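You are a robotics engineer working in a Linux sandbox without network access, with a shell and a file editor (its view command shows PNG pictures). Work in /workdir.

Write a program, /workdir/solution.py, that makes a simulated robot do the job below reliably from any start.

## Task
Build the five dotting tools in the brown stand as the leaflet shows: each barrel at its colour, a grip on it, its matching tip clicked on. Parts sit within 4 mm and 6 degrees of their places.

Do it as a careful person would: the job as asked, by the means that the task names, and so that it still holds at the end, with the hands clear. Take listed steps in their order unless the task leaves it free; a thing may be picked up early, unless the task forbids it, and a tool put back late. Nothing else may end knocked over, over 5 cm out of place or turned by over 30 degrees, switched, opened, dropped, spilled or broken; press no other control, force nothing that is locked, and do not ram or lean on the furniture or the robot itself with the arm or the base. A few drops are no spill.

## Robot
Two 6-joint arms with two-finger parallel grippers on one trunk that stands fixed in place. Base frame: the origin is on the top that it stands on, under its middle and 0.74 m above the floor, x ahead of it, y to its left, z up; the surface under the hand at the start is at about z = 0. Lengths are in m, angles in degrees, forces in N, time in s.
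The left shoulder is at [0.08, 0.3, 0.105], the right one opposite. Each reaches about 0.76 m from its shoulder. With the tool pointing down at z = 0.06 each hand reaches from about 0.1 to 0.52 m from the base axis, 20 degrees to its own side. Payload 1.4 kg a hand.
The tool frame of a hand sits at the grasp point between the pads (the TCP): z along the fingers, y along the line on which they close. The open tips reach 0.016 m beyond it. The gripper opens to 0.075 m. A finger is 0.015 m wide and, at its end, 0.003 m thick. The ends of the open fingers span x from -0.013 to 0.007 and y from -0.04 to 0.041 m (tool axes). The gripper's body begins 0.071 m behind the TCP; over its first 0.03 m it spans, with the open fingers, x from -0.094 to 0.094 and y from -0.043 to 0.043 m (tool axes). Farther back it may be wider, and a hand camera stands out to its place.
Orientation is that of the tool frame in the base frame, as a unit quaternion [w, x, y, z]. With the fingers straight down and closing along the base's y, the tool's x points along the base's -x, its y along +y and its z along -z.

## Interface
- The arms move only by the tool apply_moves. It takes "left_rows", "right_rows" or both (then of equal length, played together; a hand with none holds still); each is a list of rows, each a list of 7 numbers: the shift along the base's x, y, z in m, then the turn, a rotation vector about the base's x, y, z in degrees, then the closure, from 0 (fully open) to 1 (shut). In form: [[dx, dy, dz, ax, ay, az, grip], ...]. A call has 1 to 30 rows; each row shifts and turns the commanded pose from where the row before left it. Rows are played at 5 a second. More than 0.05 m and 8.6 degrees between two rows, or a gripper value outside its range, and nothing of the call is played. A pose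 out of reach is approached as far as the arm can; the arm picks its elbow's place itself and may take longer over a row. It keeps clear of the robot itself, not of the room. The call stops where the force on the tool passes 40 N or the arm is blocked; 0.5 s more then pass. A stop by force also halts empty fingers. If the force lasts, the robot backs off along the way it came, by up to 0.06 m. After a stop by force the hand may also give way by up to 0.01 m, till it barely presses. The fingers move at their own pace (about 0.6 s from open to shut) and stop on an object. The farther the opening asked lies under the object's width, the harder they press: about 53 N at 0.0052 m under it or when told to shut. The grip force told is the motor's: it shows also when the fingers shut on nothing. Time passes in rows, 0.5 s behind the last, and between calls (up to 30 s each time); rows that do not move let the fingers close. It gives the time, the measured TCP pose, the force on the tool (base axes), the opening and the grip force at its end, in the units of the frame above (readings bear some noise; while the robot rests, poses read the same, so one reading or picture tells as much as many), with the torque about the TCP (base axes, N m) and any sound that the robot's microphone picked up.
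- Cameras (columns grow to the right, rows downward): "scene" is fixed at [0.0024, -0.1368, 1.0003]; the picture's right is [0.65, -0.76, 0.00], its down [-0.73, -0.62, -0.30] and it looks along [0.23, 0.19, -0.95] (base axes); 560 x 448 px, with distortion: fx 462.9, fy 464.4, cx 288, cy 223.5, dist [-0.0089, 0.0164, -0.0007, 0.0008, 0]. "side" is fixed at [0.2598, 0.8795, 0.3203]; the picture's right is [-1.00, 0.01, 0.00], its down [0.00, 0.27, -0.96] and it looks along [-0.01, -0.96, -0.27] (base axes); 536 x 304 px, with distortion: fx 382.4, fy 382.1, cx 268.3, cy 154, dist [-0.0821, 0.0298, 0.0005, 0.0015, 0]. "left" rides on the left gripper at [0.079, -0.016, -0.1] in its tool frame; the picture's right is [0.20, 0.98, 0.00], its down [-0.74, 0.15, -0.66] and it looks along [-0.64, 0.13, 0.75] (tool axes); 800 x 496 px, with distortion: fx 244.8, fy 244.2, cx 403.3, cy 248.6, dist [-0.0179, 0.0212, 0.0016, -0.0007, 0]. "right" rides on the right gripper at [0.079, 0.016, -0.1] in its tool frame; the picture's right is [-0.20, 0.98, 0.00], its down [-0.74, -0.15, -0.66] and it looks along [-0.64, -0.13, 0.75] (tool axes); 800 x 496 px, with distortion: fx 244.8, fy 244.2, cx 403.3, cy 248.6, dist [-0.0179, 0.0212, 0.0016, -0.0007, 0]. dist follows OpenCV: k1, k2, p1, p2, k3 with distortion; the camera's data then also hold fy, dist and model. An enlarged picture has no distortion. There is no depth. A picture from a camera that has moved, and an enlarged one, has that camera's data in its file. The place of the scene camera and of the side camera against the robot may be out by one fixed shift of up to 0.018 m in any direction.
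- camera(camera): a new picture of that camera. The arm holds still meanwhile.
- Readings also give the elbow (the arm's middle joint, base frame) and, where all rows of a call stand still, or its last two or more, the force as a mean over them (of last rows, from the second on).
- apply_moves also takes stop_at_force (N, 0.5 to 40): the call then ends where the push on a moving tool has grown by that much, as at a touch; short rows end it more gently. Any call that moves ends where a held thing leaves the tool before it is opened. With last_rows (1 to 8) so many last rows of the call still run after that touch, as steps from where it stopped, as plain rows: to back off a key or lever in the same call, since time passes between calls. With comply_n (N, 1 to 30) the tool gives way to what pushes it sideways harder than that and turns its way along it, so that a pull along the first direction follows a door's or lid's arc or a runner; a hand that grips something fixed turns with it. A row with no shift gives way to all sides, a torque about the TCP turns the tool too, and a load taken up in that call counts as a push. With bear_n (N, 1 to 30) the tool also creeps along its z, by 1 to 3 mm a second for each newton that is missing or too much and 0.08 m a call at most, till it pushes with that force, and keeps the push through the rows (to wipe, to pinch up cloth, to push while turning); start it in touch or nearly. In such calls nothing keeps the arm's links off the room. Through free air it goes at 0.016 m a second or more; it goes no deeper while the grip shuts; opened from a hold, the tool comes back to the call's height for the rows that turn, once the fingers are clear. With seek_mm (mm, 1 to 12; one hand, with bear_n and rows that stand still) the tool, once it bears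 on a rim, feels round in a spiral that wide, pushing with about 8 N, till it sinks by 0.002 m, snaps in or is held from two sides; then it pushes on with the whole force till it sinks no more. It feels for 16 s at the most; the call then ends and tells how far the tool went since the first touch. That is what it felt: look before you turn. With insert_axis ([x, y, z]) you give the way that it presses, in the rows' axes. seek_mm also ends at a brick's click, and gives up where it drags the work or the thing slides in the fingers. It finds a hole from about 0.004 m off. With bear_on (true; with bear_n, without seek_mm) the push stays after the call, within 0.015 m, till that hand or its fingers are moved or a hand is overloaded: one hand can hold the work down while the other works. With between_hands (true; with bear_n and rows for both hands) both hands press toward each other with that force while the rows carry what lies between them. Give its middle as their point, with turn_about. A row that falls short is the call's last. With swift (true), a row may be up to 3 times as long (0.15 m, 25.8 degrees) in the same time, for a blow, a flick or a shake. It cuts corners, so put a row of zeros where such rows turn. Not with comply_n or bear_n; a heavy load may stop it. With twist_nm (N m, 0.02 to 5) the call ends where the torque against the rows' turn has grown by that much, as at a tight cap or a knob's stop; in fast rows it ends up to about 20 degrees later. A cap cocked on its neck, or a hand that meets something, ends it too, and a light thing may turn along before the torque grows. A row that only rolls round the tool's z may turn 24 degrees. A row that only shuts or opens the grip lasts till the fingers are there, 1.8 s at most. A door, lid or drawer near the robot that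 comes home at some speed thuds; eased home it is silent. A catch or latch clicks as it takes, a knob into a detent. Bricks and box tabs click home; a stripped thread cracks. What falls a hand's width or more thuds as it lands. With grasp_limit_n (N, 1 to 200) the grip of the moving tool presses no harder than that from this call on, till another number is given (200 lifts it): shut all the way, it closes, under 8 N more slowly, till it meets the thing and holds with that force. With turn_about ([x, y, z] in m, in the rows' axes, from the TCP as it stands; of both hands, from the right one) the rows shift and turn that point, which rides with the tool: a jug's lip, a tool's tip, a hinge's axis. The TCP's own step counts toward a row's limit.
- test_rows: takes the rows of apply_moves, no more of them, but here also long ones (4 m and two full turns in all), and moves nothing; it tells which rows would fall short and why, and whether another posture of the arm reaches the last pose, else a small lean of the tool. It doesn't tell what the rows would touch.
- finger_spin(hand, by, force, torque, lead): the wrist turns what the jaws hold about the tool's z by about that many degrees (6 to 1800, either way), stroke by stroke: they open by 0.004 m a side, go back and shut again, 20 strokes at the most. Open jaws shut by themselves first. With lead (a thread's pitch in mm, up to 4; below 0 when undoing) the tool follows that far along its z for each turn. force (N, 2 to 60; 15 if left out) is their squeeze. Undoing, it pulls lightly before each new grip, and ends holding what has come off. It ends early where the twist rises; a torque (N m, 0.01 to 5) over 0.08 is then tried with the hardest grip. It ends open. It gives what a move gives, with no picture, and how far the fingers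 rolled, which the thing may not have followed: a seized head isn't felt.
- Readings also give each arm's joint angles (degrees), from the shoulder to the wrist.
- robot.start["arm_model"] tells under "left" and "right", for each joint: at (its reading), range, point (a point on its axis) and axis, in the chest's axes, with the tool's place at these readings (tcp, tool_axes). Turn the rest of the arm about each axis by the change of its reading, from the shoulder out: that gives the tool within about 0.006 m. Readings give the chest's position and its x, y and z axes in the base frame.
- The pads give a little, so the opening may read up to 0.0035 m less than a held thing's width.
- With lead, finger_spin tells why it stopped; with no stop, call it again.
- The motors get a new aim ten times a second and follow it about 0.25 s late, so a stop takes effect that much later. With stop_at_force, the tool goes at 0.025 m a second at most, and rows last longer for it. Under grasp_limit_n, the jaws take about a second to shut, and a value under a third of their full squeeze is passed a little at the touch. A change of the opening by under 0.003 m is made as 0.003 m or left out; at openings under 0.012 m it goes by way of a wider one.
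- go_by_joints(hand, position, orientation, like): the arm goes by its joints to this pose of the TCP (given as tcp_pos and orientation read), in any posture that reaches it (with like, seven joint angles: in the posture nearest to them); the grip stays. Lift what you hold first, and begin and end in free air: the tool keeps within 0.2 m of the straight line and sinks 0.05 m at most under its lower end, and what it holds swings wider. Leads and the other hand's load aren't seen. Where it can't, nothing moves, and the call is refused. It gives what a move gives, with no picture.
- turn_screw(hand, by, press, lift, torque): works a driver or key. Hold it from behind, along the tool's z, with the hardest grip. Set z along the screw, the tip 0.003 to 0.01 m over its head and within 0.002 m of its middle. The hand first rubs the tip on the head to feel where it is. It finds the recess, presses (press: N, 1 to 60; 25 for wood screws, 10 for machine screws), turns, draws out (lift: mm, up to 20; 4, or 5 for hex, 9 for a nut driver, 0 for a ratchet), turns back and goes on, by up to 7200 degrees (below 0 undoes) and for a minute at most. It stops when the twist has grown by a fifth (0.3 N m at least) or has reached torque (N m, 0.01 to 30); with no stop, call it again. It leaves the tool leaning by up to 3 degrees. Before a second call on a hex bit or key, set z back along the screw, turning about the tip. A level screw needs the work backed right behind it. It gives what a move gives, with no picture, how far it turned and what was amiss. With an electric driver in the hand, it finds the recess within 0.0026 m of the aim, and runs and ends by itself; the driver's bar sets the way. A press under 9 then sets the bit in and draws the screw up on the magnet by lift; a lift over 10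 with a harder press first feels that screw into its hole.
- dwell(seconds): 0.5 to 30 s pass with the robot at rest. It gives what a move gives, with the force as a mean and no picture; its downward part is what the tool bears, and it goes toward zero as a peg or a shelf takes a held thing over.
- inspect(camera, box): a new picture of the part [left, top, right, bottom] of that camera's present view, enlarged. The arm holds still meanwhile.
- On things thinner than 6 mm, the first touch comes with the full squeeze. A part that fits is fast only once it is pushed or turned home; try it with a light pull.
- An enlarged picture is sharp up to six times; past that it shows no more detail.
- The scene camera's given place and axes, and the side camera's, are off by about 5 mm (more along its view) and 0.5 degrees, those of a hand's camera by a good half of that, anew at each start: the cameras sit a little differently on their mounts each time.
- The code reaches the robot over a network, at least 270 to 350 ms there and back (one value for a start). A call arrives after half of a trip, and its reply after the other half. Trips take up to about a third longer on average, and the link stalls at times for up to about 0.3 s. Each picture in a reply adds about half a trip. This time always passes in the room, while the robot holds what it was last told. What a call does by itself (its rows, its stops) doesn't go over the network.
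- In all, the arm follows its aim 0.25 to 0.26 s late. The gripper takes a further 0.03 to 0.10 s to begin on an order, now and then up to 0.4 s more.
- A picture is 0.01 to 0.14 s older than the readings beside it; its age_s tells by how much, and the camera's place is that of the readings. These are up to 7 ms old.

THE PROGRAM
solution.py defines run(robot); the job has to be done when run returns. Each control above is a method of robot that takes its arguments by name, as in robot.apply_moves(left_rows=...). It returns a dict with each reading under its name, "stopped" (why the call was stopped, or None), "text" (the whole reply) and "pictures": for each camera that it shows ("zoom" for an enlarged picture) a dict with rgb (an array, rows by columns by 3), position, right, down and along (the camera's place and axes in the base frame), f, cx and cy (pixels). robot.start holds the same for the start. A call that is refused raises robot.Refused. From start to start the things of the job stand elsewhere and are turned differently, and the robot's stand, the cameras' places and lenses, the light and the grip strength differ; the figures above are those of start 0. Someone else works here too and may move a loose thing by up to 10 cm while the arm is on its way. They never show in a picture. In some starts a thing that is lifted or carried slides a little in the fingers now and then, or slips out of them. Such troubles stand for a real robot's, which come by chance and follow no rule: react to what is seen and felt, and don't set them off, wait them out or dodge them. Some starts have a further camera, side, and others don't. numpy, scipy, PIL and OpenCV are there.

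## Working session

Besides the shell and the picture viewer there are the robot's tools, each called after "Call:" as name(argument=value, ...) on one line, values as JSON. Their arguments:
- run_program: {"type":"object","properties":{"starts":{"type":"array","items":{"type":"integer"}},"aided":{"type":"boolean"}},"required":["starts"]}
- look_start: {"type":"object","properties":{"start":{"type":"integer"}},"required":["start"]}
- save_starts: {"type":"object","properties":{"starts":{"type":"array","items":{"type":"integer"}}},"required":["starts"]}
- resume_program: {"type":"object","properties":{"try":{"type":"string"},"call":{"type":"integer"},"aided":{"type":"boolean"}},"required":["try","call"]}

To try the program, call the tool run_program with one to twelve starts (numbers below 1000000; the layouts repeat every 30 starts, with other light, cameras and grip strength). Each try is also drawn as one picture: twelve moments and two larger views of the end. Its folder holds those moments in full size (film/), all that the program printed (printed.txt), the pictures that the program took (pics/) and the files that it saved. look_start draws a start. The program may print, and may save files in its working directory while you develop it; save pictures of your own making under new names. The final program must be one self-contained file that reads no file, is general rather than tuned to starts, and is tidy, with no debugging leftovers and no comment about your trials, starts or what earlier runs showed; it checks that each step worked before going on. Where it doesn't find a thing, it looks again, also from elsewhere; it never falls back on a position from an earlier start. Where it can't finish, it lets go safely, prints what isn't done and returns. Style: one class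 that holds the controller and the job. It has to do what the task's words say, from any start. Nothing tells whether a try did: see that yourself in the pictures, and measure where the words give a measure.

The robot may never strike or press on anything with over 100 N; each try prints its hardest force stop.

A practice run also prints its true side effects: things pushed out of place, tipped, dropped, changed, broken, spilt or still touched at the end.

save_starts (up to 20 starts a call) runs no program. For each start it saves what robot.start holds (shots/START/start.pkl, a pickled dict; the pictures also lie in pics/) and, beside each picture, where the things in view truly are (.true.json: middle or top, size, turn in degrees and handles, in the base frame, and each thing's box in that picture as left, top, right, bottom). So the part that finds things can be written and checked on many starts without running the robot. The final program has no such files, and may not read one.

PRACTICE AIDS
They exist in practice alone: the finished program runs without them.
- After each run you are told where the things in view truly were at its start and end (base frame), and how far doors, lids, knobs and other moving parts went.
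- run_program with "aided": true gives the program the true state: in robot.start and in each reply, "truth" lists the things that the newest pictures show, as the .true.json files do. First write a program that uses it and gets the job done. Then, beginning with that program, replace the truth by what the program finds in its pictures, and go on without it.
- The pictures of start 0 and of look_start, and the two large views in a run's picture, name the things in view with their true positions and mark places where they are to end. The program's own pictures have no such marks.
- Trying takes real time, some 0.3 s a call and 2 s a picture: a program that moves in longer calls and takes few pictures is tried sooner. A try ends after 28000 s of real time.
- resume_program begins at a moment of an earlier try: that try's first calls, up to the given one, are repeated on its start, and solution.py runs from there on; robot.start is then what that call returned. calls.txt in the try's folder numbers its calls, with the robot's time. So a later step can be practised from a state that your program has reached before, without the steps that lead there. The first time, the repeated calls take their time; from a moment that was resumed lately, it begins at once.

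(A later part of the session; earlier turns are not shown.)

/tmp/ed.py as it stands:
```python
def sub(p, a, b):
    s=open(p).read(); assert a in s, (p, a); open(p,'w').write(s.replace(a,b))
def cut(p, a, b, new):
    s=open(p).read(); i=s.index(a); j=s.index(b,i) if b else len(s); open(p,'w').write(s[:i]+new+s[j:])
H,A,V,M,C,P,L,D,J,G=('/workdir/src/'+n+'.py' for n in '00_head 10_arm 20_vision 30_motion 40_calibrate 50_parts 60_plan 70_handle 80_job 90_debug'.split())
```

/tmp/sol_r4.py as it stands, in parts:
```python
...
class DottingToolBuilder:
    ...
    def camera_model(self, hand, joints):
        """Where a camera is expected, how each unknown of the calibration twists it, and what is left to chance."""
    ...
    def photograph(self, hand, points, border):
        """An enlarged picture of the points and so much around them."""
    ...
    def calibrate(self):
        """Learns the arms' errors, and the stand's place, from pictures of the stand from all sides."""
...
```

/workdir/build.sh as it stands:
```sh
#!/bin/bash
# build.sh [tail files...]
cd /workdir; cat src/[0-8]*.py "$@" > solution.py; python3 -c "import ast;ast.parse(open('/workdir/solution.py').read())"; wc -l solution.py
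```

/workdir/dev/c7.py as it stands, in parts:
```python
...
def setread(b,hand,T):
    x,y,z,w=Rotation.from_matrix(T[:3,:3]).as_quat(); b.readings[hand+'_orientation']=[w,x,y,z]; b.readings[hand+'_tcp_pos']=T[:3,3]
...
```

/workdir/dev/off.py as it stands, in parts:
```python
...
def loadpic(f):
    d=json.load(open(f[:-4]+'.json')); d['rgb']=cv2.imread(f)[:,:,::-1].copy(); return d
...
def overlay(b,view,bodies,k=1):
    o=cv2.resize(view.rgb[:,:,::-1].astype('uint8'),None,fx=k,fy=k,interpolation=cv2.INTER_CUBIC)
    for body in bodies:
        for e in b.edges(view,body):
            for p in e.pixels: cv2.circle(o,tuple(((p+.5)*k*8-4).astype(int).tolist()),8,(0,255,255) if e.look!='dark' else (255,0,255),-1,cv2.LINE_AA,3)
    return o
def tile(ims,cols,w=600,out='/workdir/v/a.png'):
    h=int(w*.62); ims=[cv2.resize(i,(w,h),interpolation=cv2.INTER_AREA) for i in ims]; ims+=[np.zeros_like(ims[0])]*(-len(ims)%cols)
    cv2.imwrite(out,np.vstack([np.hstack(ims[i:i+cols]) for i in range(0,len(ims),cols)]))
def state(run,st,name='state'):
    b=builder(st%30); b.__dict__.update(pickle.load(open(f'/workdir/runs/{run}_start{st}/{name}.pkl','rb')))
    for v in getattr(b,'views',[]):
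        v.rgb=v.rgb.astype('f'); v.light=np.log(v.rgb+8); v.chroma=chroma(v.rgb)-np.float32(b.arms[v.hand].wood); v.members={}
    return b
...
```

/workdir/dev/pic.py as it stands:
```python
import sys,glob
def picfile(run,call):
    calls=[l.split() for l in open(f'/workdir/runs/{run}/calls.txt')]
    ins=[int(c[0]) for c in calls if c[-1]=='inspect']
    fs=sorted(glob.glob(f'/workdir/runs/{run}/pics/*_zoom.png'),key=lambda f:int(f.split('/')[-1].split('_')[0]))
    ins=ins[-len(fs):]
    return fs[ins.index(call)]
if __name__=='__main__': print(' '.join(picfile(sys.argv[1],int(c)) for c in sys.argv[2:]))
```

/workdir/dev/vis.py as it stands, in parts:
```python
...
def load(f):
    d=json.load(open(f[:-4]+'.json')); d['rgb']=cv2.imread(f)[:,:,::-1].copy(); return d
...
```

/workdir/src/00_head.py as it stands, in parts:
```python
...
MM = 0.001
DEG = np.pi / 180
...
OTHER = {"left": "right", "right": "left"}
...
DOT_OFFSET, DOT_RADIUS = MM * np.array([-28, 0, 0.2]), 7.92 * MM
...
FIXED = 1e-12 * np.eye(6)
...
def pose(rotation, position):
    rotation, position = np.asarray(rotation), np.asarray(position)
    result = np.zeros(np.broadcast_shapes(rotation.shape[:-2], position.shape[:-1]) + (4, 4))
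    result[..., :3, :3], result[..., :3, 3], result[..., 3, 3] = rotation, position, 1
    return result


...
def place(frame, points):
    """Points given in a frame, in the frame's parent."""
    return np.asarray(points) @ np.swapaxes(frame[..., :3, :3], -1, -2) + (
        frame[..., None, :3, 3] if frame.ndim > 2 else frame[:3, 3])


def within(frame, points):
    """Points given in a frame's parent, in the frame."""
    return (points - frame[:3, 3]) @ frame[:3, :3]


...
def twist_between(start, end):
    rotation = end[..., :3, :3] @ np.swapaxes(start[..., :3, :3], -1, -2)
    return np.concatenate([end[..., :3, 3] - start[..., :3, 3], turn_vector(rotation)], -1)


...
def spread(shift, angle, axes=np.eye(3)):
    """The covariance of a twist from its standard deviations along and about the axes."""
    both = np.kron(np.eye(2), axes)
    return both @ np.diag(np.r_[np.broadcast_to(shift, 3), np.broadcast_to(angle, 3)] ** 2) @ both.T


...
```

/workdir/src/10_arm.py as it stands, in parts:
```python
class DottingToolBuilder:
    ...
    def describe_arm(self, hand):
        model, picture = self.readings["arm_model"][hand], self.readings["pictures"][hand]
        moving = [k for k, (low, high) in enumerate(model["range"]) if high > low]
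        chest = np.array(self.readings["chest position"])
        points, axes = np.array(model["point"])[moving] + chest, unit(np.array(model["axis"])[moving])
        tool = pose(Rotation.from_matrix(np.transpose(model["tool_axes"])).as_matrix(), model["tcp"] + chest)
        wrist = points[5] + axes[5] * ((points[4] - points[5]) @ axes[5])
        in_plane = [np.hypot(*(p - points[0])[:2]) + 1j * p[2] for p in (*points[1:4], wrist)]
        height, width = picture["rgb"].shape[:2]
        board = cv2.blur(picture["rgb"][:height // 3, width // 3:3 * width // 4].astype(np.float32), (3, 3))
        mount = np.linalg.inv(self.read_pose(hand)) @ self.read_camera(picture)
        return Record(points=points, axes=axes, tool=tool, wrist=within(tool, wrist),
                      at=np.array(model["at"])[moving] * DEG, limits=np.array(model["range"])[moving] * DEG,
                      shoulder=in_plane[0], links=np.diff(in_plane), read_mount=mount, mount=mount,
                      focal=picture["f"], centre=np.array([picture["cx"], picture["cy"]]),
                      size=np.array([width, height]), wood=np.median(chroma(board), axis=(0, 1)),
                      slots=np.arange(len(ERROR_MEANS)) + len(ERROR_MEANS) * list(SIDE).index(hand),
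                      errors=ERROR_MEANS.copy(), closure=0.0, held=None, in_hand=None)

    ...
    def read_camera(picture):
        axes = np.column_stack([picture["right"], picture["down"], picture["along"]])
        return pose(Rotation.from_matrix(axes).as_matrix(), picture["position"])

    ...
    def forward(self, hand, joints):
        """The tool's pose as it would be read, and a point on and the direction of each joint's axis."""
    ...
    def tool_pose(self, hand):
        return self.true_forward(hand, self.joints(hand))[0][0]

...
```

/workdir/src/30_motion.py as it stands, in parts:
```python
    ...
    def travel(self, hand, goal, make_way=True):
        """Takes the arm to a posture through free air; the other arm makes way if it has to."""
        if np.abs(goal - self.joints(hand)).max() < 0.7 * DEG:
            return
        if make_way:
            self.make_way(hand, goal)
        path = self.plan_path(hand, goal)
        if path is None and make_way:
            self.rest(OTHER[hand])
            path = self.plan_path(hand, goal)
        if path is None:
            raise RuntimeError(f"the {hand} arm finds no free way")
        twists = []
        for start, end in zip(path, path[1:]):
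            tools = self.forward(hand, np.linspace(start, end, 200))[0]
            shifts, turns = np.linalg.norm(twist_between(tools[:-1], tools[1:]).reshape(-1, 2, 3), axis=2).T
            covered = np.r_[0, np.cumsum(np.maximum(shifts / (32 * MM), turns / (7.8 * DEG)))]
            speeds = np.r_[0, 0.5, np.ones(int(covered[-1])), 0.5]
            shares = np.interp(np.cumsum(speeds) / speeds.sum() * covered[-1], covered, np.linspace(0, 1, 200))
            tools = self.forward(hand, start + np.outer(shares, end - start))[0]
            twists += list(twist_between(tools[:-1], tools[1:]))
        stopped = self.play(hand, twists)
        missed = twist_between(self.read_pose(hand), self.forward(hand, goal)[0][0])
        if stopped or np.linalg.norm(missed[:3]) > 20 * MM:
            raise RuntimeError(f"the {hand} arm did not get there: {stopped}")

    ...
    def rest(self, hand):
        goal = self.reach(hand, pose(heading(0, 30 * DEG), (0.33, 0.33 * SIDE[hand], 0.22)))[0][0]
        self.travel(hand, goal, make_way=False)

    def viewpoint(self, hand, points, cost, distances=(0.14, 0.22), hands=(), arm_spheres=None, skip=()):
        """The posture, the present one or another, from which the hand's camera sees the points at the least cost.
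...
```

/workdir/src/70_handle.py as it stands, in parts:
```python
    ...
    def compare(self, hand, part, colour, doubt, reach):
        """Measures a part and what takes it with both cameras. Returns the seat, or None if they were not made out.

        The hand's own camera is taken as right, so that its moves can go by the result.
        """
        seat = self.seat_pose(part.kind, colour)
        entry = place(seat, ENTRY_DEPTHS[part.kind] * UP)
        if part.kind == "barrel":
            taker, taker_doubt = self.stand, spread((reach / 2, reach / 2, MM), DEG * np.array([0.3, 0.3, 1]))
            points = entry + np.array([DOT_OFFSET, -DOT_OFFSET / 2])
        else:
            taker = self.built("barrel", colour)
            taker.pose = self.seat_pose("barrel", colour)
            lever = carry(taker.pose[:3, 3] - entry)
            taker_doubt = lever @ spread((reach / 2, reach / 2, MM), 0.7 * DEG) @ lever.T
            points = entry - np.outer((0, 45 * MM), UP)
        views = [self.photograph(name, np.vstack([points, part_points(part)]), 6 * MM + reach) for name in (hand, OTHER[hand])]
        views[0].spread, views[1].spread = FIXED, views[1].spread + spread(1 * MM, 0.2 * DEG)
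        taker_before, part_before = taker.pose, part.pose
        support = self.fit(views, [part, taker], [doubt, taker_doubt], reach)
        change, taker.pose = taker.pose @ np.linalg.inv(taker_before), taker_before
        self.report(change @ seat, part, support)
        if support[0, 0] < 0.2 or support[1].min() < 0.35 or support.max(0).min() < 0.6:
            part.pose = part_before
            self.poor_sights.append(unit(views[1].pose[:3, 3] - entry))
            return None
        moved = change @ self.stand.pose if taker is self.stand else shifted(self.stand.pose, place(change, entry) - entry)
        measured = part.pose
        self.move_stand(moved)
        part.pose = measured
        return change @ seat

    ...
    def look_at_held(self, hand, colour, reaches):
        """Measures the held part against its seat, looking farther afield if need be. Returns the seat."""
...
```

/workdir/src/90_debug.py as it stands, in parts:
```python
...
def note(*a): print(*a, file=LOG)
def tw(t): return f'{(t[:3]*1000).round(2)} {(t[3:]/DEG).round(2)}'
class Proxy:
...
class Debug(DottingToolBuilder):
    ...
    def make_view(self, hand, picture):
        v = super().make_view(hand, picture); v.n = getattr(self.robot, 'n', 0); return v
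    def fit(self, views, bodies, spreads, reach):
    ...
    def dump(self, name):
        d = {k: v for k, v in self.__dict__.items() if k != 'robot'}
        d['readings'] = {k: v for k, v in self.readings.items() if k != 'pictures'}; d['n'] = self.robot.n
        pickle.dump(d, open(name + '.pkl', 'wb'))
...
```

```bash
cd /workdir && python3 - <<'E'
exec(open('/tmp/ed.py').read())
sub(A,'closure=0.0, held=None, in_hand=None)','closure=0.0, held=None, in_hand=None, skew=np.eye(4))')
sub(M,'''        twists = []
        for start, end in zip(path, path[1:]):''','''        self.arms[hand].skew, twists = np.eye(4), []
        for start, end in zip(path, path[1:]):''')
sub(D,'''        views[0].spread, views[1].spread = FIXED, views[1].spread + spread(1 * MM, 0.2 * DEG)
''','''        watcher, expected = self.arms[OTHER[hand]], views[1].pose
        views[0].spread, views[1].spread = FIXED, views[1].spread + spread(2.5 * MM, 0.4 * DEG)
        views[1].pose = expected @ watcher.skew
''')
sub(D,'''        moved = change @ self.stand.pose if''','''        watcher.skew = np.linalg.inv(expected) @ views[1].pose
        moved = change @ self.stand.pose if''')
sub(D,'''The hand's own camera is taken as right, so that its moves can go by the result.
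''','''The hand's own camera is taken as right, so that its moves can go by the result. What the other one turns out
        to be off by is kept as its skew till its arm moves on.
''')
E
cat > dev/w2.py <<'E'
# replays compare() on logged picture pairs: run:start:state:hand:colour:reach,call ...
import sys; __name__='x'
exec(open('/workdir/dev/c7.py').read())
run,st,name,hand,colour=sys.argv[1].split(':'); st=int(st); b=state(run,st,name); ims=[]
for a in b.arms.values(): a.skew=np.eye(4)
b.report=lambda seat,part,sup: print('  off',within(seat,part.pose[:3,3])*1000,'tilt',(part.pose[:3,2]@seat[:3,:3])[:2]/DEG,'seat',seat[:3,3]*1000,sup.round(2).tolist(),'sd',np.sqrt(np.diag(part.doubt))[:3]*1000)
for a in sys.argv[2:]:
    if a=='/':
        for arm in b.arms.values(): arm.skew=np.eye(4)
        continue
    reach,call=map(int,a.split(',')); P={h:loadpic(picfile(f'{run}_start{st}',call+k)) for k,h in enumerate((hand,OTHER[hand]))}
    for h,p in P.items(): setread(b,h,b.read_camera(p)@np.linalg.inv(b.arms[h].read_mount))
    b.readings[OTHER[hand]+'_opening']=.075; arm=b.arms[hand]; arm.held.pose=b.tool_pose(hand)@arm.in_hand
    b.photograph=lambda h,*a: b.make_view(h,P[h])
    try: b.look_at_held(hand,colour,[reach*MM]); print(a,'ok',twist_between(np.eye(4),b.arms[OTHER[hand]].skew)/np.r_[[MM]*3,[DEG]*3])
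    except RuntimeError: print(a,'FAIL')
E
python3 dev/w2.py 022:5:st205:right:red 6,210 3,213 8,215 / 6,224 14,226 3,229 8,231
```

```text
  off [-1.07 -1.85 56.05] tilt [-0.44  0.05] seat [264.66 147.51  92.86] [[0.8, 0.89], [0.81, 0.62]] sd [0.21 0.35 0.24]
6,210 ok [-2.54  5.67 -7.9  -0.23  0.06 -0.12]
  off [-1.38 -2.   39.44] tilt [-0.67 -0.52] seat [265.06 147.73  93.27] [[0.75, 0.87], [0.59, 0.87]] sd [0.17 0.28 0.19]
3,213 ok [ -4.38   8.75 -13.19  -0.18  -0.01  -0.02]
  off [-1.38 -2.03 39.41] tilt [-0.82 -0.97] seat [264.97 147.6   93.52] [[0.7, 0.85], [0.75, 0.88]] sd [0.2  0.34 0.24]
8,215 ok [ -5.62  10.52 -16.06  -0.12  -0.08   0.04]
  off [-1.07 -0.25 57.37] tilt [-0.67 -0.33] seat [264.83 148.12  92.8 ] [[0.83, 0.89], [0.19, 0.06]] sd [0.2  0.35 0.23]
6,224 FAIL
  off [-1.3  -0.65 57.64] tilt [-0.65 -0.36] seat [264.92 148.46  92.37] [[0.77, 0.91], [0.97, 0.88]] sd [0.22 0.38 0.25]
14,226 ok [-2.4   3.41 -4.96 -0.29 -1.04  0.17]
  off [ 0.25  0.29 40.77] tilt [ 0.17 -0.1 ] seat [265.04 147.1   91.44] [[0.78, 0.8], [0.98, 0.9]] sd [0.16 0.29 0.18]
3,229 ok [-3.15  2.4  -4.71 -0.37 -1.28  0.46]
  off [ 0.31  0.5  40.85] tilt [-0.06 -0.4 ] seat [265.25 147.4   92.89] [[0.67, 0.87], [0.92, 0.94]] sd [0.19 0.34 0.23]
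8,231 ok [-2.98  3.41 -4.22 -0.5  -1.29  0.44]
```

```bash
cd /workdir && cat > /tmp/t.py <<'E'
import sys; __name__='x'
exec(open('/workdir/dev/c7.py').read())
b=state('022',5,'st205')
for call in (211,220,225,236):
    p=loadpic(picfile('022_start5',call)); v=b.make_view('left',p); print(call,v.joints/DEG,np.sqrt(np.diag(v.spread))/np.r_[[MM]*3,[DEG]*3], v.pose[:3,3], p['f'], p.get('age_s'))
print(b.arms['left'].limits/DEG, b.arms['left'].errors[:6]/DEG, b.arms['left'].errors[18:21]*1000)
E
python3 /tmp/t.py; sed -n 205,214p runs/022_start5/calls.txt
```

```text
211 [118.77 -35.56 136.37  83.82 172.49 106.42] [0.95 1.17 0.91 0.41 0.33 0.34] [0.07 0.17 0.12] 673.8 0.034
220 [ 87.21 -13.14 114.15  72.17 117.24 -85.31] [0.93 1.26 0.98 0.4  0.32 0.36] [0.23 0.11 0.29] 394.3 0.044
225 [-31.78 -66.34 156.75  20.    29.08 -18.58] [1.05 1.21 1.12 0.34 0.34 0.47] [0.18 0.31 0.09] 564.2 0.022
236 [  82.53   -2.51  102.89   68.57  105.24 -102.49] [1.07 1.3  1.11 0.38 0.31 0.4 ] [0.26 0.02 0.27] 306.8 0.051
[[-148.  173.]
 [ -88.  118.]
 [   2.  175.]
 [ -88.   88.]
 [   2.  178.]
 [-118.  118.]] [-0.47  0.04 -0.01  5.53 -0.9  -4.86] [23.31 -3.99 -3.84]
205 334.6 s inspect
206 337.9 s apply_moves
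207 341.3 s apply_moves
208 342.8 s apply_moves
209 357.0 s apply_moves
210 357.4 s inspect
211 357.9 s inspect
212 359.8 s apply_moves
213 360.2 s inspect
214 360.8 s inspect
```

```bash
cd /workdir && cat > /tmp/t.py <<'E'
import sys; __name__='x'
exec(open('/workdir/dev/c7.py').read())
b=state('022',5,'st205'); ims=[]; b.arms['right'].held=None
bars=[p for p in b.parts if p.seat]
for call in (214,225):
    p=loadpic(picfile('022_start5',call)); v=b.make_view('left',p); v.hands=[]; e=v.pose
    ims.append(overlay(b,v,bars))
    for r in (14,6,3):
        v.spread=spread(20*MM,3*DEG); s=b.fit([v],bars,[FIXED]*5,r*MM)
    print(s,twist_between(e,v.pose)/np.r_[[MM]*3,[DEG]*3],np.sqrt(np.diag(v.doubt))/np.r_[[MM]*3,[DEG]*3]); ims.append(overlay(b,v,bars))
tile(ims,2,700)
E
python3 /tmp/t.py
```

```text
[[0.   0.   0.67 0.57 0.32]] [-38.38 -17.99 -15.    -2.25  -3.17   5.82] [0.63 1.57 2.84 0.09 0.68 0.39]
[[0.89 0.85 0.72 0.11 0.44]] [-8.39  7.87 -1.94  0.07 -0.66 -0.89] [0.55 0.56 0.38 0.06 0.13 0.07]
```

View /workdir/v/a.png

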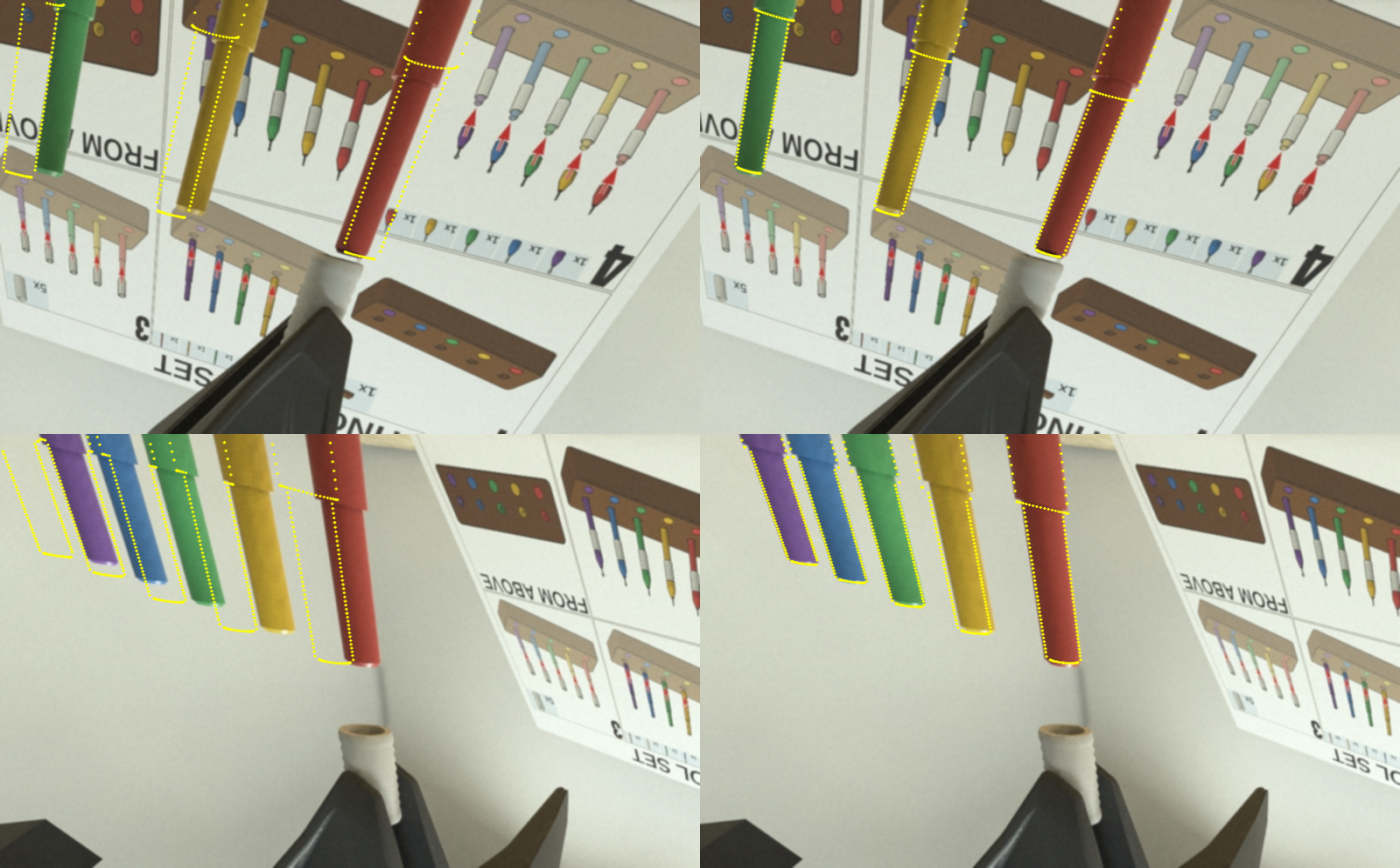

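```bash
cd /workdir && cat dev/cal2.py | head -50; cat > dev/r5.py <<'E'
def run(robot):
    b = Debug(Proxy(robot)); b.quiet = True
    keep = []
    ss = b.sight_stand
    def sight(*a):
        v = ss(*a)
        if v: keep.append(dict(hand=v.hand, joints=v.joints, on_stand=v.on_stand, doubt=v.doubt, read=v.read, n=v.n, cal=True, motor=b.readings[v.hand + '_joint angles']))
        return v
    b.sight_stand = sight
    b.calibrate(); del b.__dict__['sight_stand']
    rng = np.random.default_rng(1)
    points = place(b.stand.pose, [hole + offset for hole in b.stand.holes.values() for offset in (DOT_OFFSET, 0)])
    for hand in b.arms:
        b.rest(OTHER[hand])
        for k in range(22):
            want = np.array([rng.uniform(-20, 120), 0, 0, rng.uniform(-60, 85), (20, 160, 45, 135, 90)[k % 5], rng.uniform(-110, 110)]) * DEG
            def cost(tools, eyes):
                q = b.reach(hand, tools)[0]
                return 6 * np.linalg.norm((q - want) * (0.6, 0, 0, 0.5, 1.5, 0.5), axis=1) + 40 * np.maximum(0.45 - eyes[:, 2], 0) + 50 * (tools[:, 2, 3] < 0.12)
            goal = b.viewpoint(hand, points, cost, (0.17, 0.3))
            if goal is None: continue
            try: b.travel(hand, goal)
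            except RuntimeError as e: note('FAIL', e); continue
            view = b.photograph(hand, points, 30 * MM)
            for search in (35 * MM, 10 * MM, 4 * MM):
                view.spread = spread(30 * MM, 10 * DEG) if search < 20 * MM else spread(15 * MM, 1 * DEG)
                support = b.fit([view], [b.stand], [FIXED], search).min()
            t = twist_between(b.camera_model(hand, view.joints)[0], view.pose)
            note('SIGHT', hand, (view.joints / DEG).round(), round(support, 2), tw(t))
            if support > 0.7: keep.append(dict(hand=hand, joints=view.joints, on_stand=np.linalg.inv(b.stand.pose) @ view.pose, doubt=view.doubt, read=view.read, n=view.n, cal=False, motor=b.readings[hand + '_joint angles']))
    pickle.dump(keep, open('sights.pkl', 'wb')); b.dump('state')
E
./build.sh src/90_debug.py dev/r5.py
```

```text
from kin import *
import pickle
from scipy.optimize import least_squares
np.set_printoptions(precision=2,suppress=True,linewidth=200)
A=pickle.load(open('cal.pkl','rb'))
def lg(R): return Rot.from_matrix(R).as_rotvec()
for st,AA in ((0,A[:48]),(3,A[48:])):
  S=pickle.load(open(f'/workdir/shots/{st}/start.pkl','rb'))
  for h in ('left','right'):
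    arm=Arm(S,h); D=[a for a in AA if a['h']==h and np.median(np.abs(a['res']))<.4]
    rows=[];ys=[]
    for k,a in enumerate(D):
        p,R,P,Ax=arm.fk(a['q'],True); x=a['x']; tcp=a['tcp']
        y=np.r_[x[:3]+(rv(x[3:])-np.eye(3))@(tcp-a['p0']),x[3:]]
        J=np.vstack([np.cross(Ax,tcp-P).T,Ax.T])
        coms=[(1,(P[1]+P[2])/2,1.2),(2,(P[2]+P[3])/2,1.0),(3,P[4],.4),(4,P[5],.4),(5,P[5]+R[:,2]*.05,.7)]
        tau=np.array([sum(m*np.cross(c-P[j],[0,0,-9.8])@Ax[j] for (i,c,m) in coms if i>=j) for j in range(6)])
        M=np.zeros((6,6)); M[:3,:3]=R; M[3:,3:]=R; M[:3,3:]=np.cross(R.T,tcp-a['p0']).T
        bl=np.zeros((6,len(D))); bl[:,k]=J[:,0]
        rows.append(np.hstack([J,M,(J*tau)[:,1:5],np.eye(6)[:,:3],bl])); ys.append(y)
    W=np.tile([1/.0002]*3+[1/np.radians(.05)]*3,len(D)); Am=np.vstack(rows); y=np.concatenate(ys)
    d=np.radians(1)
    for name,sig in (('off+cam',[2*d]*6+[.003]*3+[.4*d]*3+[1e-9]*4+[1e-9]*3),('+flex',[2*d]*6+[.003]*3+[.4*d]*3+[.5*d]*4+[.0003]*3),('+shift',[2*d]*6+[.003]*3+[.4*d]*3+[.5*d]*4+[.005]*3)):
        sig=np.array(sig+[.12*d]*len(D))
        z=np.linalg.lstsq(np.vstack([Am*W[:,None],np.diag(1/sig)]),np.r_[y*W,0*sig],rcond=None)[0]
        r=(Am@z-y).reshape(-1,6)
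        print(st,h,name,len(D),'rms mm',r[:,:3].std(0)*1000,'deg',np.degrees(r[:,3:].std(0)))
        if name!='off+cam': print('    dq',np.degrees(z[:6]),'cam',z[6:9]*1000,np.degrees(z[9:12]),'flex',np.degrees(z[12:16]),'sh',z[16:19]*1000)
    print('    bl',np.degrees(z[19:]))
1884 solution.py
```

Call:
run_program(starts=[5,4,0], aided=true)

```text
start 5: the program ran to its end; ended at 294 s after 128 calls; force stops 0; side effects: none; picture: runs/023_start5/film.png
truly, at the start (base frame, m): red tool barrel middle [0.269, 0.323, 0.024], turned 90.0 degrees; white ribbed grip middle [0.323, -0.042, 0.024], turned -150.0 degrees; yellow tool barrel middle [0.269, 0.407, 0.024], turned 90.0 degrees; white ribbed grip middle [0.298, -0.163, 0.024], turned -90.0 degrees; green tool barrel middle [0.269, 0.239, 0.024], turned 90.0 degrees; white ribbed grip middle [0.353, -0.186, 0.024], turned 10.0 degrees; blue tool barrel middle [0.269, 0.365, 0.024], turned 90.0 degrees; white ribbed grip middle [0.298, -0.247, 0.024], turned -90.0 degrees; purple tool barrel middle [0.269, 0.281, 0.024], turned 90.0 degrees; white ribbed grip middle [0.34, -0.303, 0.024], turned -88.0 degrees; red ball tip middle [0.17, -0.231, 0.014], turned 173.0 degrees; yellow ball tip middle [0.14, -0.105, 0.009], turned -36.0 degrees; green ball tip middle [0.252, -0.299, 0.014], turned -4.0 degrees; blue ball tip middle [0.233, -0.163, 0.029], turned -90.0 degrees; purple ball tip middle [0.233, -0.205, 0.029], turned -90.0 degrees; tool work board middle [0.298, 0.059, 0.012], turned -90.0 degrees
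truly, at the end (base frame, m): red tool barrel middle [0.269, 0.323, 0.024], turned 90.0 degrees; white ribbed grip middle [0.323, -0.042, 0.024], turned -150.0 degrees; yellow tool barrel middle [0.269, 0.407, 0.024], turned 90.0 degrees; white ribbed grip middle [0.298, -0.163, 0.024], turned -90.0 degrees; green tool barrel middle [0.269, 0.239, 0.024], turned 90.0 degrees; white ribbed grip middle [0.353, -0.186, 0.024], turned 10.0 degrees; blue tool barrel middle [0.269, 0.365, 0.024], turned 90.0 degrees; white ribbed grip middle [0.298, -0.247, 0.024], turned -90.0 degrees; purple tool barrel middle [0.269, 0.281, 0.024], turned 90.0 degrees; white ribbed grip middle [0.34, -0.303, 0.024], turned -88.0 degrees; red ball tip middle [0.17, -0.231, 0.014], turned 173.0 degrees; yellow ball tip middle [0.14, -0.105, 0.009], turned -36.0 degrees; green ball tip middle [0.252, -0.299, 0.014], turned -4.0 degrees; blue ball tip middle [0.233, -0.163, 0.029], turned -90.0 degrees; purple ball tip middle [0.233, -0.205, 0.029], turned -90.0 degrees; brown tool stand middle [0.258, 0.059, 0.029], turned -90.0 degrees

start 4: the program ran to its end; ended at 267 s after 124 calls; force stops 0; side effects: none; picture: runs/023_start4/film.png
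truly, at the start (base frame, m): red tool barrel middle [0.319, 0.373, 0.024], turned 90.0 degrees; white ribbed grip middle [0.348, -0.071, 0.024], turned -90.0 degrees; yellow tool barrel middle [0.319, 0.457, 0.024], turned 90.0 degrees; white ribbed grip middle [0.348, -0.113, 0.024], turned -90.0 degrees; green tool barrel middle [0.319, 0.289, 0.024], turned 90.0 degrees; white ribbed grip middle [0.416, -0.172, 0.024], turned 140.0 degrees; blue tool barrel middle [0.319, 0.415, 0.024], turned 90.0 degrees; white ribbed grip middle [0.348, -0.197, 0.024], turned -90.0 degrees; purple tool barrel middle [0.319, 0.331, 0.024], turned 90.0 degrees; white ribbed grip middle [0.348, -0.285, 0.024], turned -99.0 degrees; red ball tip middle [0.297, -0.185, 0.014], turned 147.0 degrees; yellow ball tip middle [0.268, -0.052, 0.014], turned 96.0 degrees; green ball tip middle [0.21, -0.271, 0.014], turned -157.0 degrees; blue ball tip middle [0.283, -0.113, 0.029], turned -90.0 degrees; purple ball tip middle [0.299, -0.156, 0.015], turned 90.0 degrees; tool work board middle [0.348, 0.109, 0.012], turned -90.0 degrees
truly, at the end (base frame, m): red tool barrel middle [0.319, 0.373, 0.024], turned 90.0 degrees; white ribbed grip middle [0.348, -0.071, 0.024], turned -90.0 degrees; yellow tool barrel middle [0.319, 0.457, 0.024], turned 90.0 degrees; white ribbed grip middle [0.348, -0.113, 0.024], turned -90.0 degrees; green tool barrel middle [0.319, 0.289, 0.024], turned 90.0 degrees; white ribbed grip middle [0.416, -0.172, 0.024], turned 140.0 degrees; blue tool barrel middle [0.319, 0.415, 0.024], turned 90.0 degrees; white ribbed grip middle [0.348, -0.197, 0.024], turned -90.0 degrees; purple tool barrel middle [0.319, 0.331, 0.024], turned 90.0 degrees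; white ribbed grip middle [0.348, -0.285, 0.024], turned -99.0 degrees; red ball tip middle [0.297, -0.185, 0.014], turned 147.0 degrees; yellow ball tip middle [0.268, -0.052, 0.014], turned 96.0 degrees; green ball tip middle [0.21, -0.271, 0.014], turned -157.0 degrees; blue ball tip middle [0.283, -0.113, 0.029], turned -90.0 degrees; purple ball tip middle [0.299, -0.156, 0.015], turned 90.0 degrees; brown tool stand middle [0.308, 0.109, 0.029], turned -90.0 degrees

start 0: the program ran to its end; ended at 265 s after 124 calls; force stops 0; side effects: none; picture: runs/023_start0/film.png
truly, at the start (base frame, m): red tool barrel middle [0.319, 0.323, 0.024], turned 90.0 degrees; white ribbed grip middle [0.376, -0.131, 0.024], turned -54.0 degrees; yellow tool barrel middle [0.319, 0.407, 0.024], turned 90.0 degrees; white ribbed grip middle [0.348, -0.163, 0.024], turned -90.0 degrees; green tool barrel middle [0.319, 0.239, 0.024], turned 90.0 degrees; white ribbed grip middle [0.368, -0.214, 0.024], turned 72.0 degrees; blue tool barrel middle [0.319, 0.365, 0.024], turned 90.0 degrees; white ribbed grip middle [0.348, -0.247, 0.024], turned -90.0 degrees; purple tool barrel middle [0.319, 0.281, 0.024], turned 90.0 degrees; white ribbed grip middle [0.37, -0.358, 0.007], turned 13.0 degrees; red ball tip middle [0.234, -0.264, 0.014], turned -106.0 degrees; yellow ball tip middle [0.222, -0.13, 0.014], turned -55.0 degrees; green ball tip middle [0.235, -0.33, 0.014], turned 75.0 degrees; blue ball tip middle [0.185, -0.137, 0.005], turned 147.0 degrees; purple ball tip middle [0.232, -0.186, 0.015], turned -85.0 degrees; tool work board middle [0.348, 0.059, 0.012], turned -90.0 degrees
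truly, at the end (base frame, m): red tool barrel middle [0.319, 0.323, 0.024], turned 90.0 degrees; white ribbed grip middle [0.376, -0.131, 0.024], turned -54.0 degrees; yellow tool barrel middle [0.319, 0.407, 0.024], turned 90.0 degrees; white ribbed grip middle [0.348, -0.163, 0.024], turned -90.0 degrees; green tool barrel middle [0.319, 0.239, 0.024], turned 90.0 degrees; white ribbed grip middle [0.368, -0.214, 0.024], turned 72.0 degrees; blue tool barrel middle [0.319, 0.365, 0.024], turned 90.0 degrees; white ribbed grip middle [0.348, -0.247, 0.024], turned -90.0 degrees; purple tool barrel middle [0.319, 0.281, 0.024], turned 90.0 degrees; white ribbed grip middle [0.37, -0.358, 0.007], turned 13.0 degrees; red ball tip middle [0.234, -0.264, 0.014], turned -106.0 degrees; yellow ball tip middle [0.222, -0.13, 0.014], turned -55.0 degrees; green ball tip middle [0.235, -0.33, 0.014], turned 75.0 degrees; blue ball tip middle [0.185, -0.137, 0.005], turned 147.0 degrees; purple ball tip middle [0.232, -0.186, 0.015], turned -85.0 degrees; brown tool stand middle [0.308, 0.059, 0.029], turned -90.0 degrees
```

```bash
cd /workdir && for s in 5 4; do grep "SIGHT\|FAIL" runs/023_start$s/notes.txt | cut -c7-; echo; done
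```

```text
left [ 29.  26.  74.  82.  36. -96.] 1.0 [0.55 0.39 1.57] [-0.51 -0.94  0.41]
left [ 82. -13. 122.  27. 135.  48.] 0.99 [ 1.22  0.15 -1.19] [ 0.27 -0.16  0.09]
left [ 48. -27. 128.  41.  55. -40.] 0.98 [ 0.16 -1.22  0.01] [-0.33 -0.17 -0.24]
left [ 59. -24. 123.  47. 116.  45.] 0.98 [-0.29 -0.31  0.03] [-0.02  0.   -0.08]
left [ 34. -13. 109.  56.  84. -11.] 1.0 [-0.21 -0.12  0.47] [ 0.03 -0.32  0.01]
left [ 20. -16. 119.  39.  43. -46.] 1.0 [ 0.36 -1.6   0.59] [-0.04 -0.56 -0.26]
left [ 81.  -9. 114.  50. 142.  72.] 1.0 [ 0.65 -0.09 -1.03] [ 0.25 -0.14  0.08]
left [ 17. -11. 116.  74.  62.  83.] 1.0 [-0.05 -0.83  1.62] [-0.29 -0.49  0.15]
left [ 93. -41. 128.  48. 126.  41.] 1.0 [-1.25 -0.15 -0.72] [ 0.05  0.13 -0.06]
left [ 44.  -1. 104.  70.  91. 101.] 1.0 [-0.75 -0.92  0.95] [-0.06 -0.27  0.03]
left [ 32. -32. 132.  36.  45. -37.] 1.0 [ 0.51 -1.07  0.29] [-0.16 -0.4  -0.27]
left [ 83.  -5. 114.  41. 145.  66.] 0.99 [ 0.37  0.49 -1.57] [ 0.35 -0.21  0.05]
left [ 24. -16. 126.  26.  43. -38.] 1.0 [ 0.37 -0.96  1.16] [ 0.01 -0.65 -0.24]
left [ 59. -25. 124.  44. 119.  43.] 0.99 [ 0.48 -0.14  0.01] [ 0.   -0.05  0.06]
left [ 51. -41. 140.  25.  92.   6.] 0.98 [-0.02 -0.4   0.12] [-0.1  -0.18 -0.23]
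left [ 27. -13. 122.  34.  45. -45.] 1.0 [ 0.52 -0.83  0.91] [-0.1  -0.57 -0.15]
left [ 70. -34. 133.  46. 137.  58.] 0.99 [-0.33 -0.11 -0.24] [ 0.05 -0.25 -0.02]
left [ 50. -39. 138.  32.  59. -25.] 0.97 [ 0.2  -0.96  0.11] [-0.33 -0.12 -0.24]
left [ 78. -10. 113.  40. 125.  48.] 0.99 [ 0.77  0.16 -0.76] [ 0.18 -0.06  0.08]
left [ 79.   5.  96.  72.  91. -10.] 0.98 [-0.24  0.49 -0.21] [0.1  0.08 0.  ]
left [ 31. -31. 135.  27.  53. -29.] 1.0 [ 0.74 -0.97  0.4 ] [-0.02 -0.44 -0.24]
left [ 94. -35. 121.  64. 143.  65.] 0.99 [-7.53  0.76  0.58] [ 0.19  0.07 -0.12]
right [32. 10. 98. 69. 63. 86.] 0.97 [ 1.98 -1.02  2.43] [ 0.4  -0.03 -0.09]
right [ 81. -11. 123.  18. 130.  33.] 0.99 [ 0.29 -0.04 -0.52] [-0.07 -0.01  0.02]
right [ 58. -14. 127.  14.  52. -29.] 0.99 [-0.34 -0.52  0.92] [0.03 0.02 0.23]
right [ 75.  -3. 110.  51. 130.  65.] 1.0 [ 0.55 -0.01 -0.64] [-0.06 -0.09 -0.12]
right [73. 13. 80. 65. 98. 21.] 0.99 [-1.11 -0.    0.36] [-0.06  0.01  0.04]
right [ 34.   2. 100.  58.  38. -70.] 0.97 [-0.55 -0.31  2.35] [ 0.07 -0.39 -0.19]
right [ 79.   2. 101.  46. 136.  56.] 0.99 [ 0.38 -0.01 -0.5 ] [-0.05 -0.08 -0.08]
right [ 41.   3. 110.  18.  45. -36.] 0.96 [ 0.39 -0.78  2.32] [-0.08 -0.36  0.15]
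right [ 70. -23. 132.  16. 120.  22.] 0.99 [-0.09 -0.11  0.04] [-0.   -0.04  0.1 ]
right [ 43. -23. 127.  19.  86.  -3.] 0.98 [-0.17 -0.14  1.49] [-0.06 -0.38 -0.04]
right [ 35. -15. 114.  47.  39. -54.] 0.98 [-1.19  0.07  2.19] [ 0.05 -0.38  0.03]
right [ 83.   9.  95.  42. 136.  53.] 0.99 [-0.53  0.07 -0.59] [-0.06 -0.05  0.1 ]
right [ 41.  11.  93.  63.  63. 105.] 0.99 [ 0.81 -0.87  2.37] [0.49 0.08 0.17]
right [ 87.  18.  87.  72. 115. -81.] 0.99 [ 0.85 -1.64 -0.74] [ 0.29 -0.06 -0.3 ]
right [ 77. -21. 126.  16.  89.  -2.] 1.0 [-1.1  -0.47 -0.24] [-0.09 -0.05  0.21]
right [ 48. -16. 125.  21.  43. -36.] 0.99 [ 0.03 -0.96  1.49] [ 0.02 -0.14 -0.  ]
right [ 84. -18. 123.  23. 128.  30.] 0.99 [ 0.01 -0.18 -0.26] [-0.07  0.02 -0.  ]
right [ 52. -20. 127.  21.  48. -33.] 1.0 [-0.45 -0.69  1.19] [ 0.05 -0.11  0.08]
right [ 76.  -6. 112.  50. 130.  64.] 1.0 [ 0.05 -0.08 -0.62] [-0.07 -0.06 -0.02]
right [ 53. -24. 127.  25.  85.  -5.] 0.99 [-0.32  0.3   0.63] [ 0.05 -0.15  0.16]
right [ 44.   5. 102.  33.  44. -47.] 0.95 [-0.68 -0.11  2.2 ] [-0.02 -0.36  0.14]
right [ 84.  -7. 113.  46. 143.  62.] 1.0 [ 0.42 -0.1  -0.83] [-0.08 -0.11  0.  ]

left [  17.   -9.  118.   81.   36. -100.] 0.98 [ 0.95 -0.07 -0.  ] [-0.28 -0.06  0.26]
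left [ 63. -11. 122.  35. 139.  48.] 1.0 [ 0.09  0.05 -1.78] [ 0.24 -0.39  0.04]
left [ 34. -40. 137.  36.  57. -25.] 1.0 [ 0.05 -0.11 -0.26] [ 0.03 -0.04 -0.09]
left [ 46. -33. 131.  57. 125.  50.] 1.0 [ 0.33 -0.5  -0.46] [ 0.04 -0.18 -0.  ]
left [ 27.   3. 101.  63.  84. -17.] 1.0 [-0.13 -0.06  0.13] [-0.   -0.18  0.03]
left [ 11.  -8. 120.  37.  48. -45.] 0.99 [ 0.13 -0.23 -0.07] [-0.23  0.01 -0.08]
left [ 66. -15. 124.  40. 137.  50.] 1.0 [-0.62 -0.12 -1.82] [ 0.23 -0.37 -0.14]
left [  8.  -6. 119.  68.  61.  92.] 1.0 [1.01 1.01 1.29] [-0.52  0.29 -0.19]
left [ 81. -23. 112.  59. 129.  44.] 1.0 [-1.97 -1.85 -2.75] [ 0.38 -0.45 -0.07]
left [ 41. -23. 129.  33.  96.   8.] 0.99 [-0.25 -0.25 -0.35] [ 0.07 -0.11 -0.13]
left [  8. -22. 132.  33.  36. -45.] 1.0 [0.39 0.22 0.05] [-0.28  0.1  -0.11]
left [ 79.  -4. 104.  75. 143.  82.] 1.0 [-0.66 -0.81 -3.07] [ 0.29 -0.47  0.01]
left [ -8. -33. 128.  46.  54. -33.] 0.98 [ 1.25  0.49 -0.2 ] [-0.46  0.07 -0.14]
left [ 51. -14. 121.  47. 121.  46.] 1.0 [-0.24 -0.13 -1.09] [ 0.11 -0.15 -0.06]
left [ 53. -17. 123.  43. 103.  22.] 1.0 [ 0.12 -0.2  -1.08] [ 0.17 -0.21  0.1 ]
left [ 29. -30. 136.  32.  54. -30.] 0.99 [ 0.14 -0.02 -0.28] [-0.02 -0.04 -0.09]
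left [ 61.   6. 105.  52. 137.  64.] 1.0 [ 0.3   0.21 -1.67] [ 0.21 -0.28  0.09]
left [ 41. -31. 133.  35.  72. -15.] 1.0 [-0.29 -0.15 -0.36] [ 0.13 -0.12 -0.08]
left [ 58.  -5. 116.  41. 126.  48.] 1.0 [ 0.03  0.17 -1.54] [ 0.2  -0.26  0.05]
left [ 60. -23. 114.  68.  90.   4.] 0.99 [-0.41 -1.24 -1.  ] [ 0.2  -0.22  0.15]
left [  1. -24. 127.  41.  39. -43.] 1.0 [0.31 0.8  0.11] [-0.34  0.06  0.07]
left [ 68. -23. 127.  44. 136.  48.] 1.0 [-0.24 -0.39 -1.59] [ 0.26 -0.4  -0.08]
right [ 38.  -3. 105.  37.  48. -31.] 0.99 [-0.1  -1.    0.68] [-0.04 -0.25 -0.17]
right [ 76.  14.  97.  30. 135.  42.] 1.0 [-0.36 -0.04 -0.97] [-0.04 -0.06  0.05]
right [ 51.   4. 109.  22.  58. -22.] 1.0 [-0.34 -0.22 -0.05] [-0.03 -0.16  0.15]
right [ 69.  10.  96.  57. 129.  64.] 1.0 [ 0.75 -0.3  -0.68] [-0.03  0.04 -0.11]
right [74. 32. 58. 72. 98. 22.] 1.0 [-0.37 -0.23 -0.58] [-0.17  0.01 -0.15]
right [ 29.  14.  85.  65.  30. -65.] 0.94 [-0.24 -0.88  0.98] [ 0.03 -0.21 -0.19]
right [ 72.  11.  98.  36. 139.  48.] 1.0 [-0.02  0.1  -0.82] [-0.05 -0.03  0.01]
right [ 40. -12. 116.  28.  49. -24.] 1.0 [ 0.29 -0.72  0.07] [-0.08 -0.17 -0.02]
right [ 60.   1. 111.  25. 120.  30.] 1.0 [ 0.81  0.24 -0.13] [ 0.03  0.01 -0.11]
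right [ 41.  -1. 111.  23.  87.   1.] 0.98 [ 0.7  -0.15  0.18] [-0.02 -0.09 -0.12]
right [ 46.   7. 105.  33.  41. -40.] 1.0 [ 0.58 -1.59  0.58] [-0.05 -0.24 -0.22]
right [ 77.  30.  72.  56. 148.  65.] 1.0 [ 0.37 -0.39 -0.69] [-0.01 -0.08 -0.06]
right [ 39.  24.  84.  71.  61. 101.] 0.99 [ 0.73 -1.33  1.36] [0.55 0.02 0.2 ]
right [  80.   10.   96.   68.  119. -104.] 0.99 [-0.41 -2.9  -1.41] [ 0.25 -0.46 -0.39]
right [ 67.  -4. 110.  32.  78.  -9.] 1.0 [-0.97 -0.39 -0.66] [-0.17 -0.14  0.14]
right [ 31.  18.  84.  42.  38. -40.] 0.9 [ 0.1  -1.07  1.72] [-0.04 -0.31 -0.07]
right [ 80.  18.  91.  25. 131.  34.] 1.0 [-1.67 -0.1  -0.96] [-0.04 -0.08  0.23]
right [ 52.   7. 106.  27.  49. -32.] 0.99 [-0.32 -0.7   0.03] [-0.07 -0.1   0.13]
right [ 72.  12.  85.  53. 130.  49.] 1.0 [ 0.15 -0.06 -0.71] [-0.04  0.04 -0.08]
right [ 47.  10. 101.  27.  83.  -4.] 1.0 [-0.19  0.08  0.4 ] [-0.05 -0.18 -0.07]
right [ 38.  11.  97.  33.  45. -35.] 0.93 [-0.37 -0.26  0.49] [ 0.01 -0.24  0.08]
right [ 72.   7. 107.  23. 132.  36.] 1.0 [ 0.33  0.05 -0.79] [-0.06 -0.05  0.05]
```

```bash
cd /workdir && cat > /tmp/t.py <<'E'
exec(open('/workdir/dev/off.py').read())
for st in (5,4,0):
    b=state('023',st); S=pickle.load(open(f'runs/023_start{st}/sights.pkl','rb')); out=[]
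    def radius(hand,q):
        arm=b.arms[hand]; T=b.forward(hand,q)[0][0]; return np.hypot(*(place(T,arm.wrist)-arm.points[0])[:2])
    for s in S:
        cam=b.camera_model(s['hand'],s['joints'])[0]; t=twist_between(cam,b.stand.pose@s['on_stand'])
        out.append((round(radius(s['hand'],s['joints'])*1000),s['hand'],(s['joints']/DEG).round().tolist(),(t[:3]*1000).round(1).tolist()))
    print(st,[a.errors[18:21]*1000 for a in b.arms.values()])
    for o in sorted(out)[:9]: print('  ',o)
    if st==5:
        for q in ([118.77,-35.56,136.37,83.82,172.49,106.42],[-31.78,-66.34,156.75,20,29.08,-18.58]): print(radius('left',np.array(q)*DEG))
E
python3 /tmp/t.py
```

```text
5 [array([23.2 , -4.06, -3.74]), array([16.18, -0.84, -2.46])]
   (140, 'left', [93.0, -41.0, 128.0, 48.0, 126.0, 41.0], [-1.3, -0.2, -0.7])
   (142, 'left', [66.0, -48.0, 145.0, 17.0, 99.0, 9.0], [-0.5, 0.1, 0.2])
   (145, 'left', [94.0, -35.0, 121.0, 64.0, 143.0, 65.0], [-7.5, 0.8, 0.6])
   (160, 'left', [50.0, -39.0, 138.0, 32.0, 59.0, -25.0], [0.2, -1.0, 0.1])
   (161, 'left', [51.0, -41.0, 140.0, 25.0, 92.0, 6.0], [-0.0, -0.4, 0.1])
   (168, 'left', [70.0, -34.0, 133.0, 46.0, 137.0, 58.0], [-0.3, -0.1, -0.2])
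   (182, 'left', [32.0, -32.0, 132.0, 36.0, 45.0, -37.0], [0.5, -1.1, 0.3])
   (193, 'left', [31.0, -31.0, 135.0, 27.0, 53.0, -29.0], [0.7, -1.0, 0.4])
   (199, 'left', [48.0, -27.0, 128.0, 41.0, 55.0, -40.0], [0.2, -1.2, 0.0])
0.11243196940268244
0.09288195116925711
4 [array([-8.5 , -3.83,  0.93]), array([-13.29,   0.71,   1.49])]
   (156, 'left', [34.0, -40.0, 137.0, 36.0, 57.0, -25.0], [0.1, -0.1, -0.3])
   (158, 'left', [46.0, -33.0, 131.0, 57.0, 125.0, 50.0], [0.3, -0.5, -0.5])
   (171, 'left', [-8.0, -33.0, 128.0, 46.0, 54.0, -33.0], [1.3, 0.5, -0.2])
   (172, 'left', [41.0, -38.0, 148.0, 11.0, 73.0, -8.0], [-0.1, 0.2, -0.3])
   (180, 'left', [35.0, -34.0, 144.0, 21.0, 109.0, 17.0], [0.4, 0.2, 0.0])
   (186, 'left', [41.0, -31.0, 133.0, 35.0, 72.0, -15.0], [-0.3, -0.1, -0.4])
   (190, 'left', [29.0, -30.0, 136.0, 32.0, 54.0, -30.0], [0.1, -0.0, -0.3])
   (190, 'left', [60.0, -23.0, 114.0, 68.0, 90.0, 4.0], [-0.4, -1.2, -1.0])
   (198, 'left', [81.0, -23.0, 112.0, 59.0, 129.0, 44.0], [-2.0, -1.9, -2.7])
0 [array([-0.62, -3.08,  1.75]), array([-1.03,  2.33,  2.43])]
   (136, 'left', [43.0, -40.0, 127.0, 57.0, 118.0, 36.0], [-0.4, -0.3, -0.2])
   (156, 'left', [28.0, -37.0, 128.0, 48.0, 48.0, -36.0], [0.4, 0.1, 0.1])
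   (158, 'left', [4.0, -39.0, 130.0, 39.0, 55.0, -25.0], [1.6, 0.5, 0.3])
   (167, 'left', [44.0, -38.0, 136.0, 29.0, 63.0, -17.0], [-0.6, 0.4, -0.0])
   (184, 'left', [66.0, -27.0, 116.0, 59.0, 86.0, -4.0], [-1.2, 0.0, -1.0])
   (192, 'left', [50.0, -32.0, 144.0, 10.0, 83.0, -3.0], [0.0, 0.8, -0.3])
   (214, 'left', [48.0, -24.0, 138.0, 20.0, 120.0, 27.0], [0.3, 0.0, -0.3])
   (217, 'left', [39.0, -23.0, 128.0, 33.0, 56.0, -30.0], [-0.2, 0.6, 0.0])
   (220, 'left', [53.0, -22.0, 128.0, 33.0, 100.0, 14.0], [-1.0, -0.2, -0.8])
```

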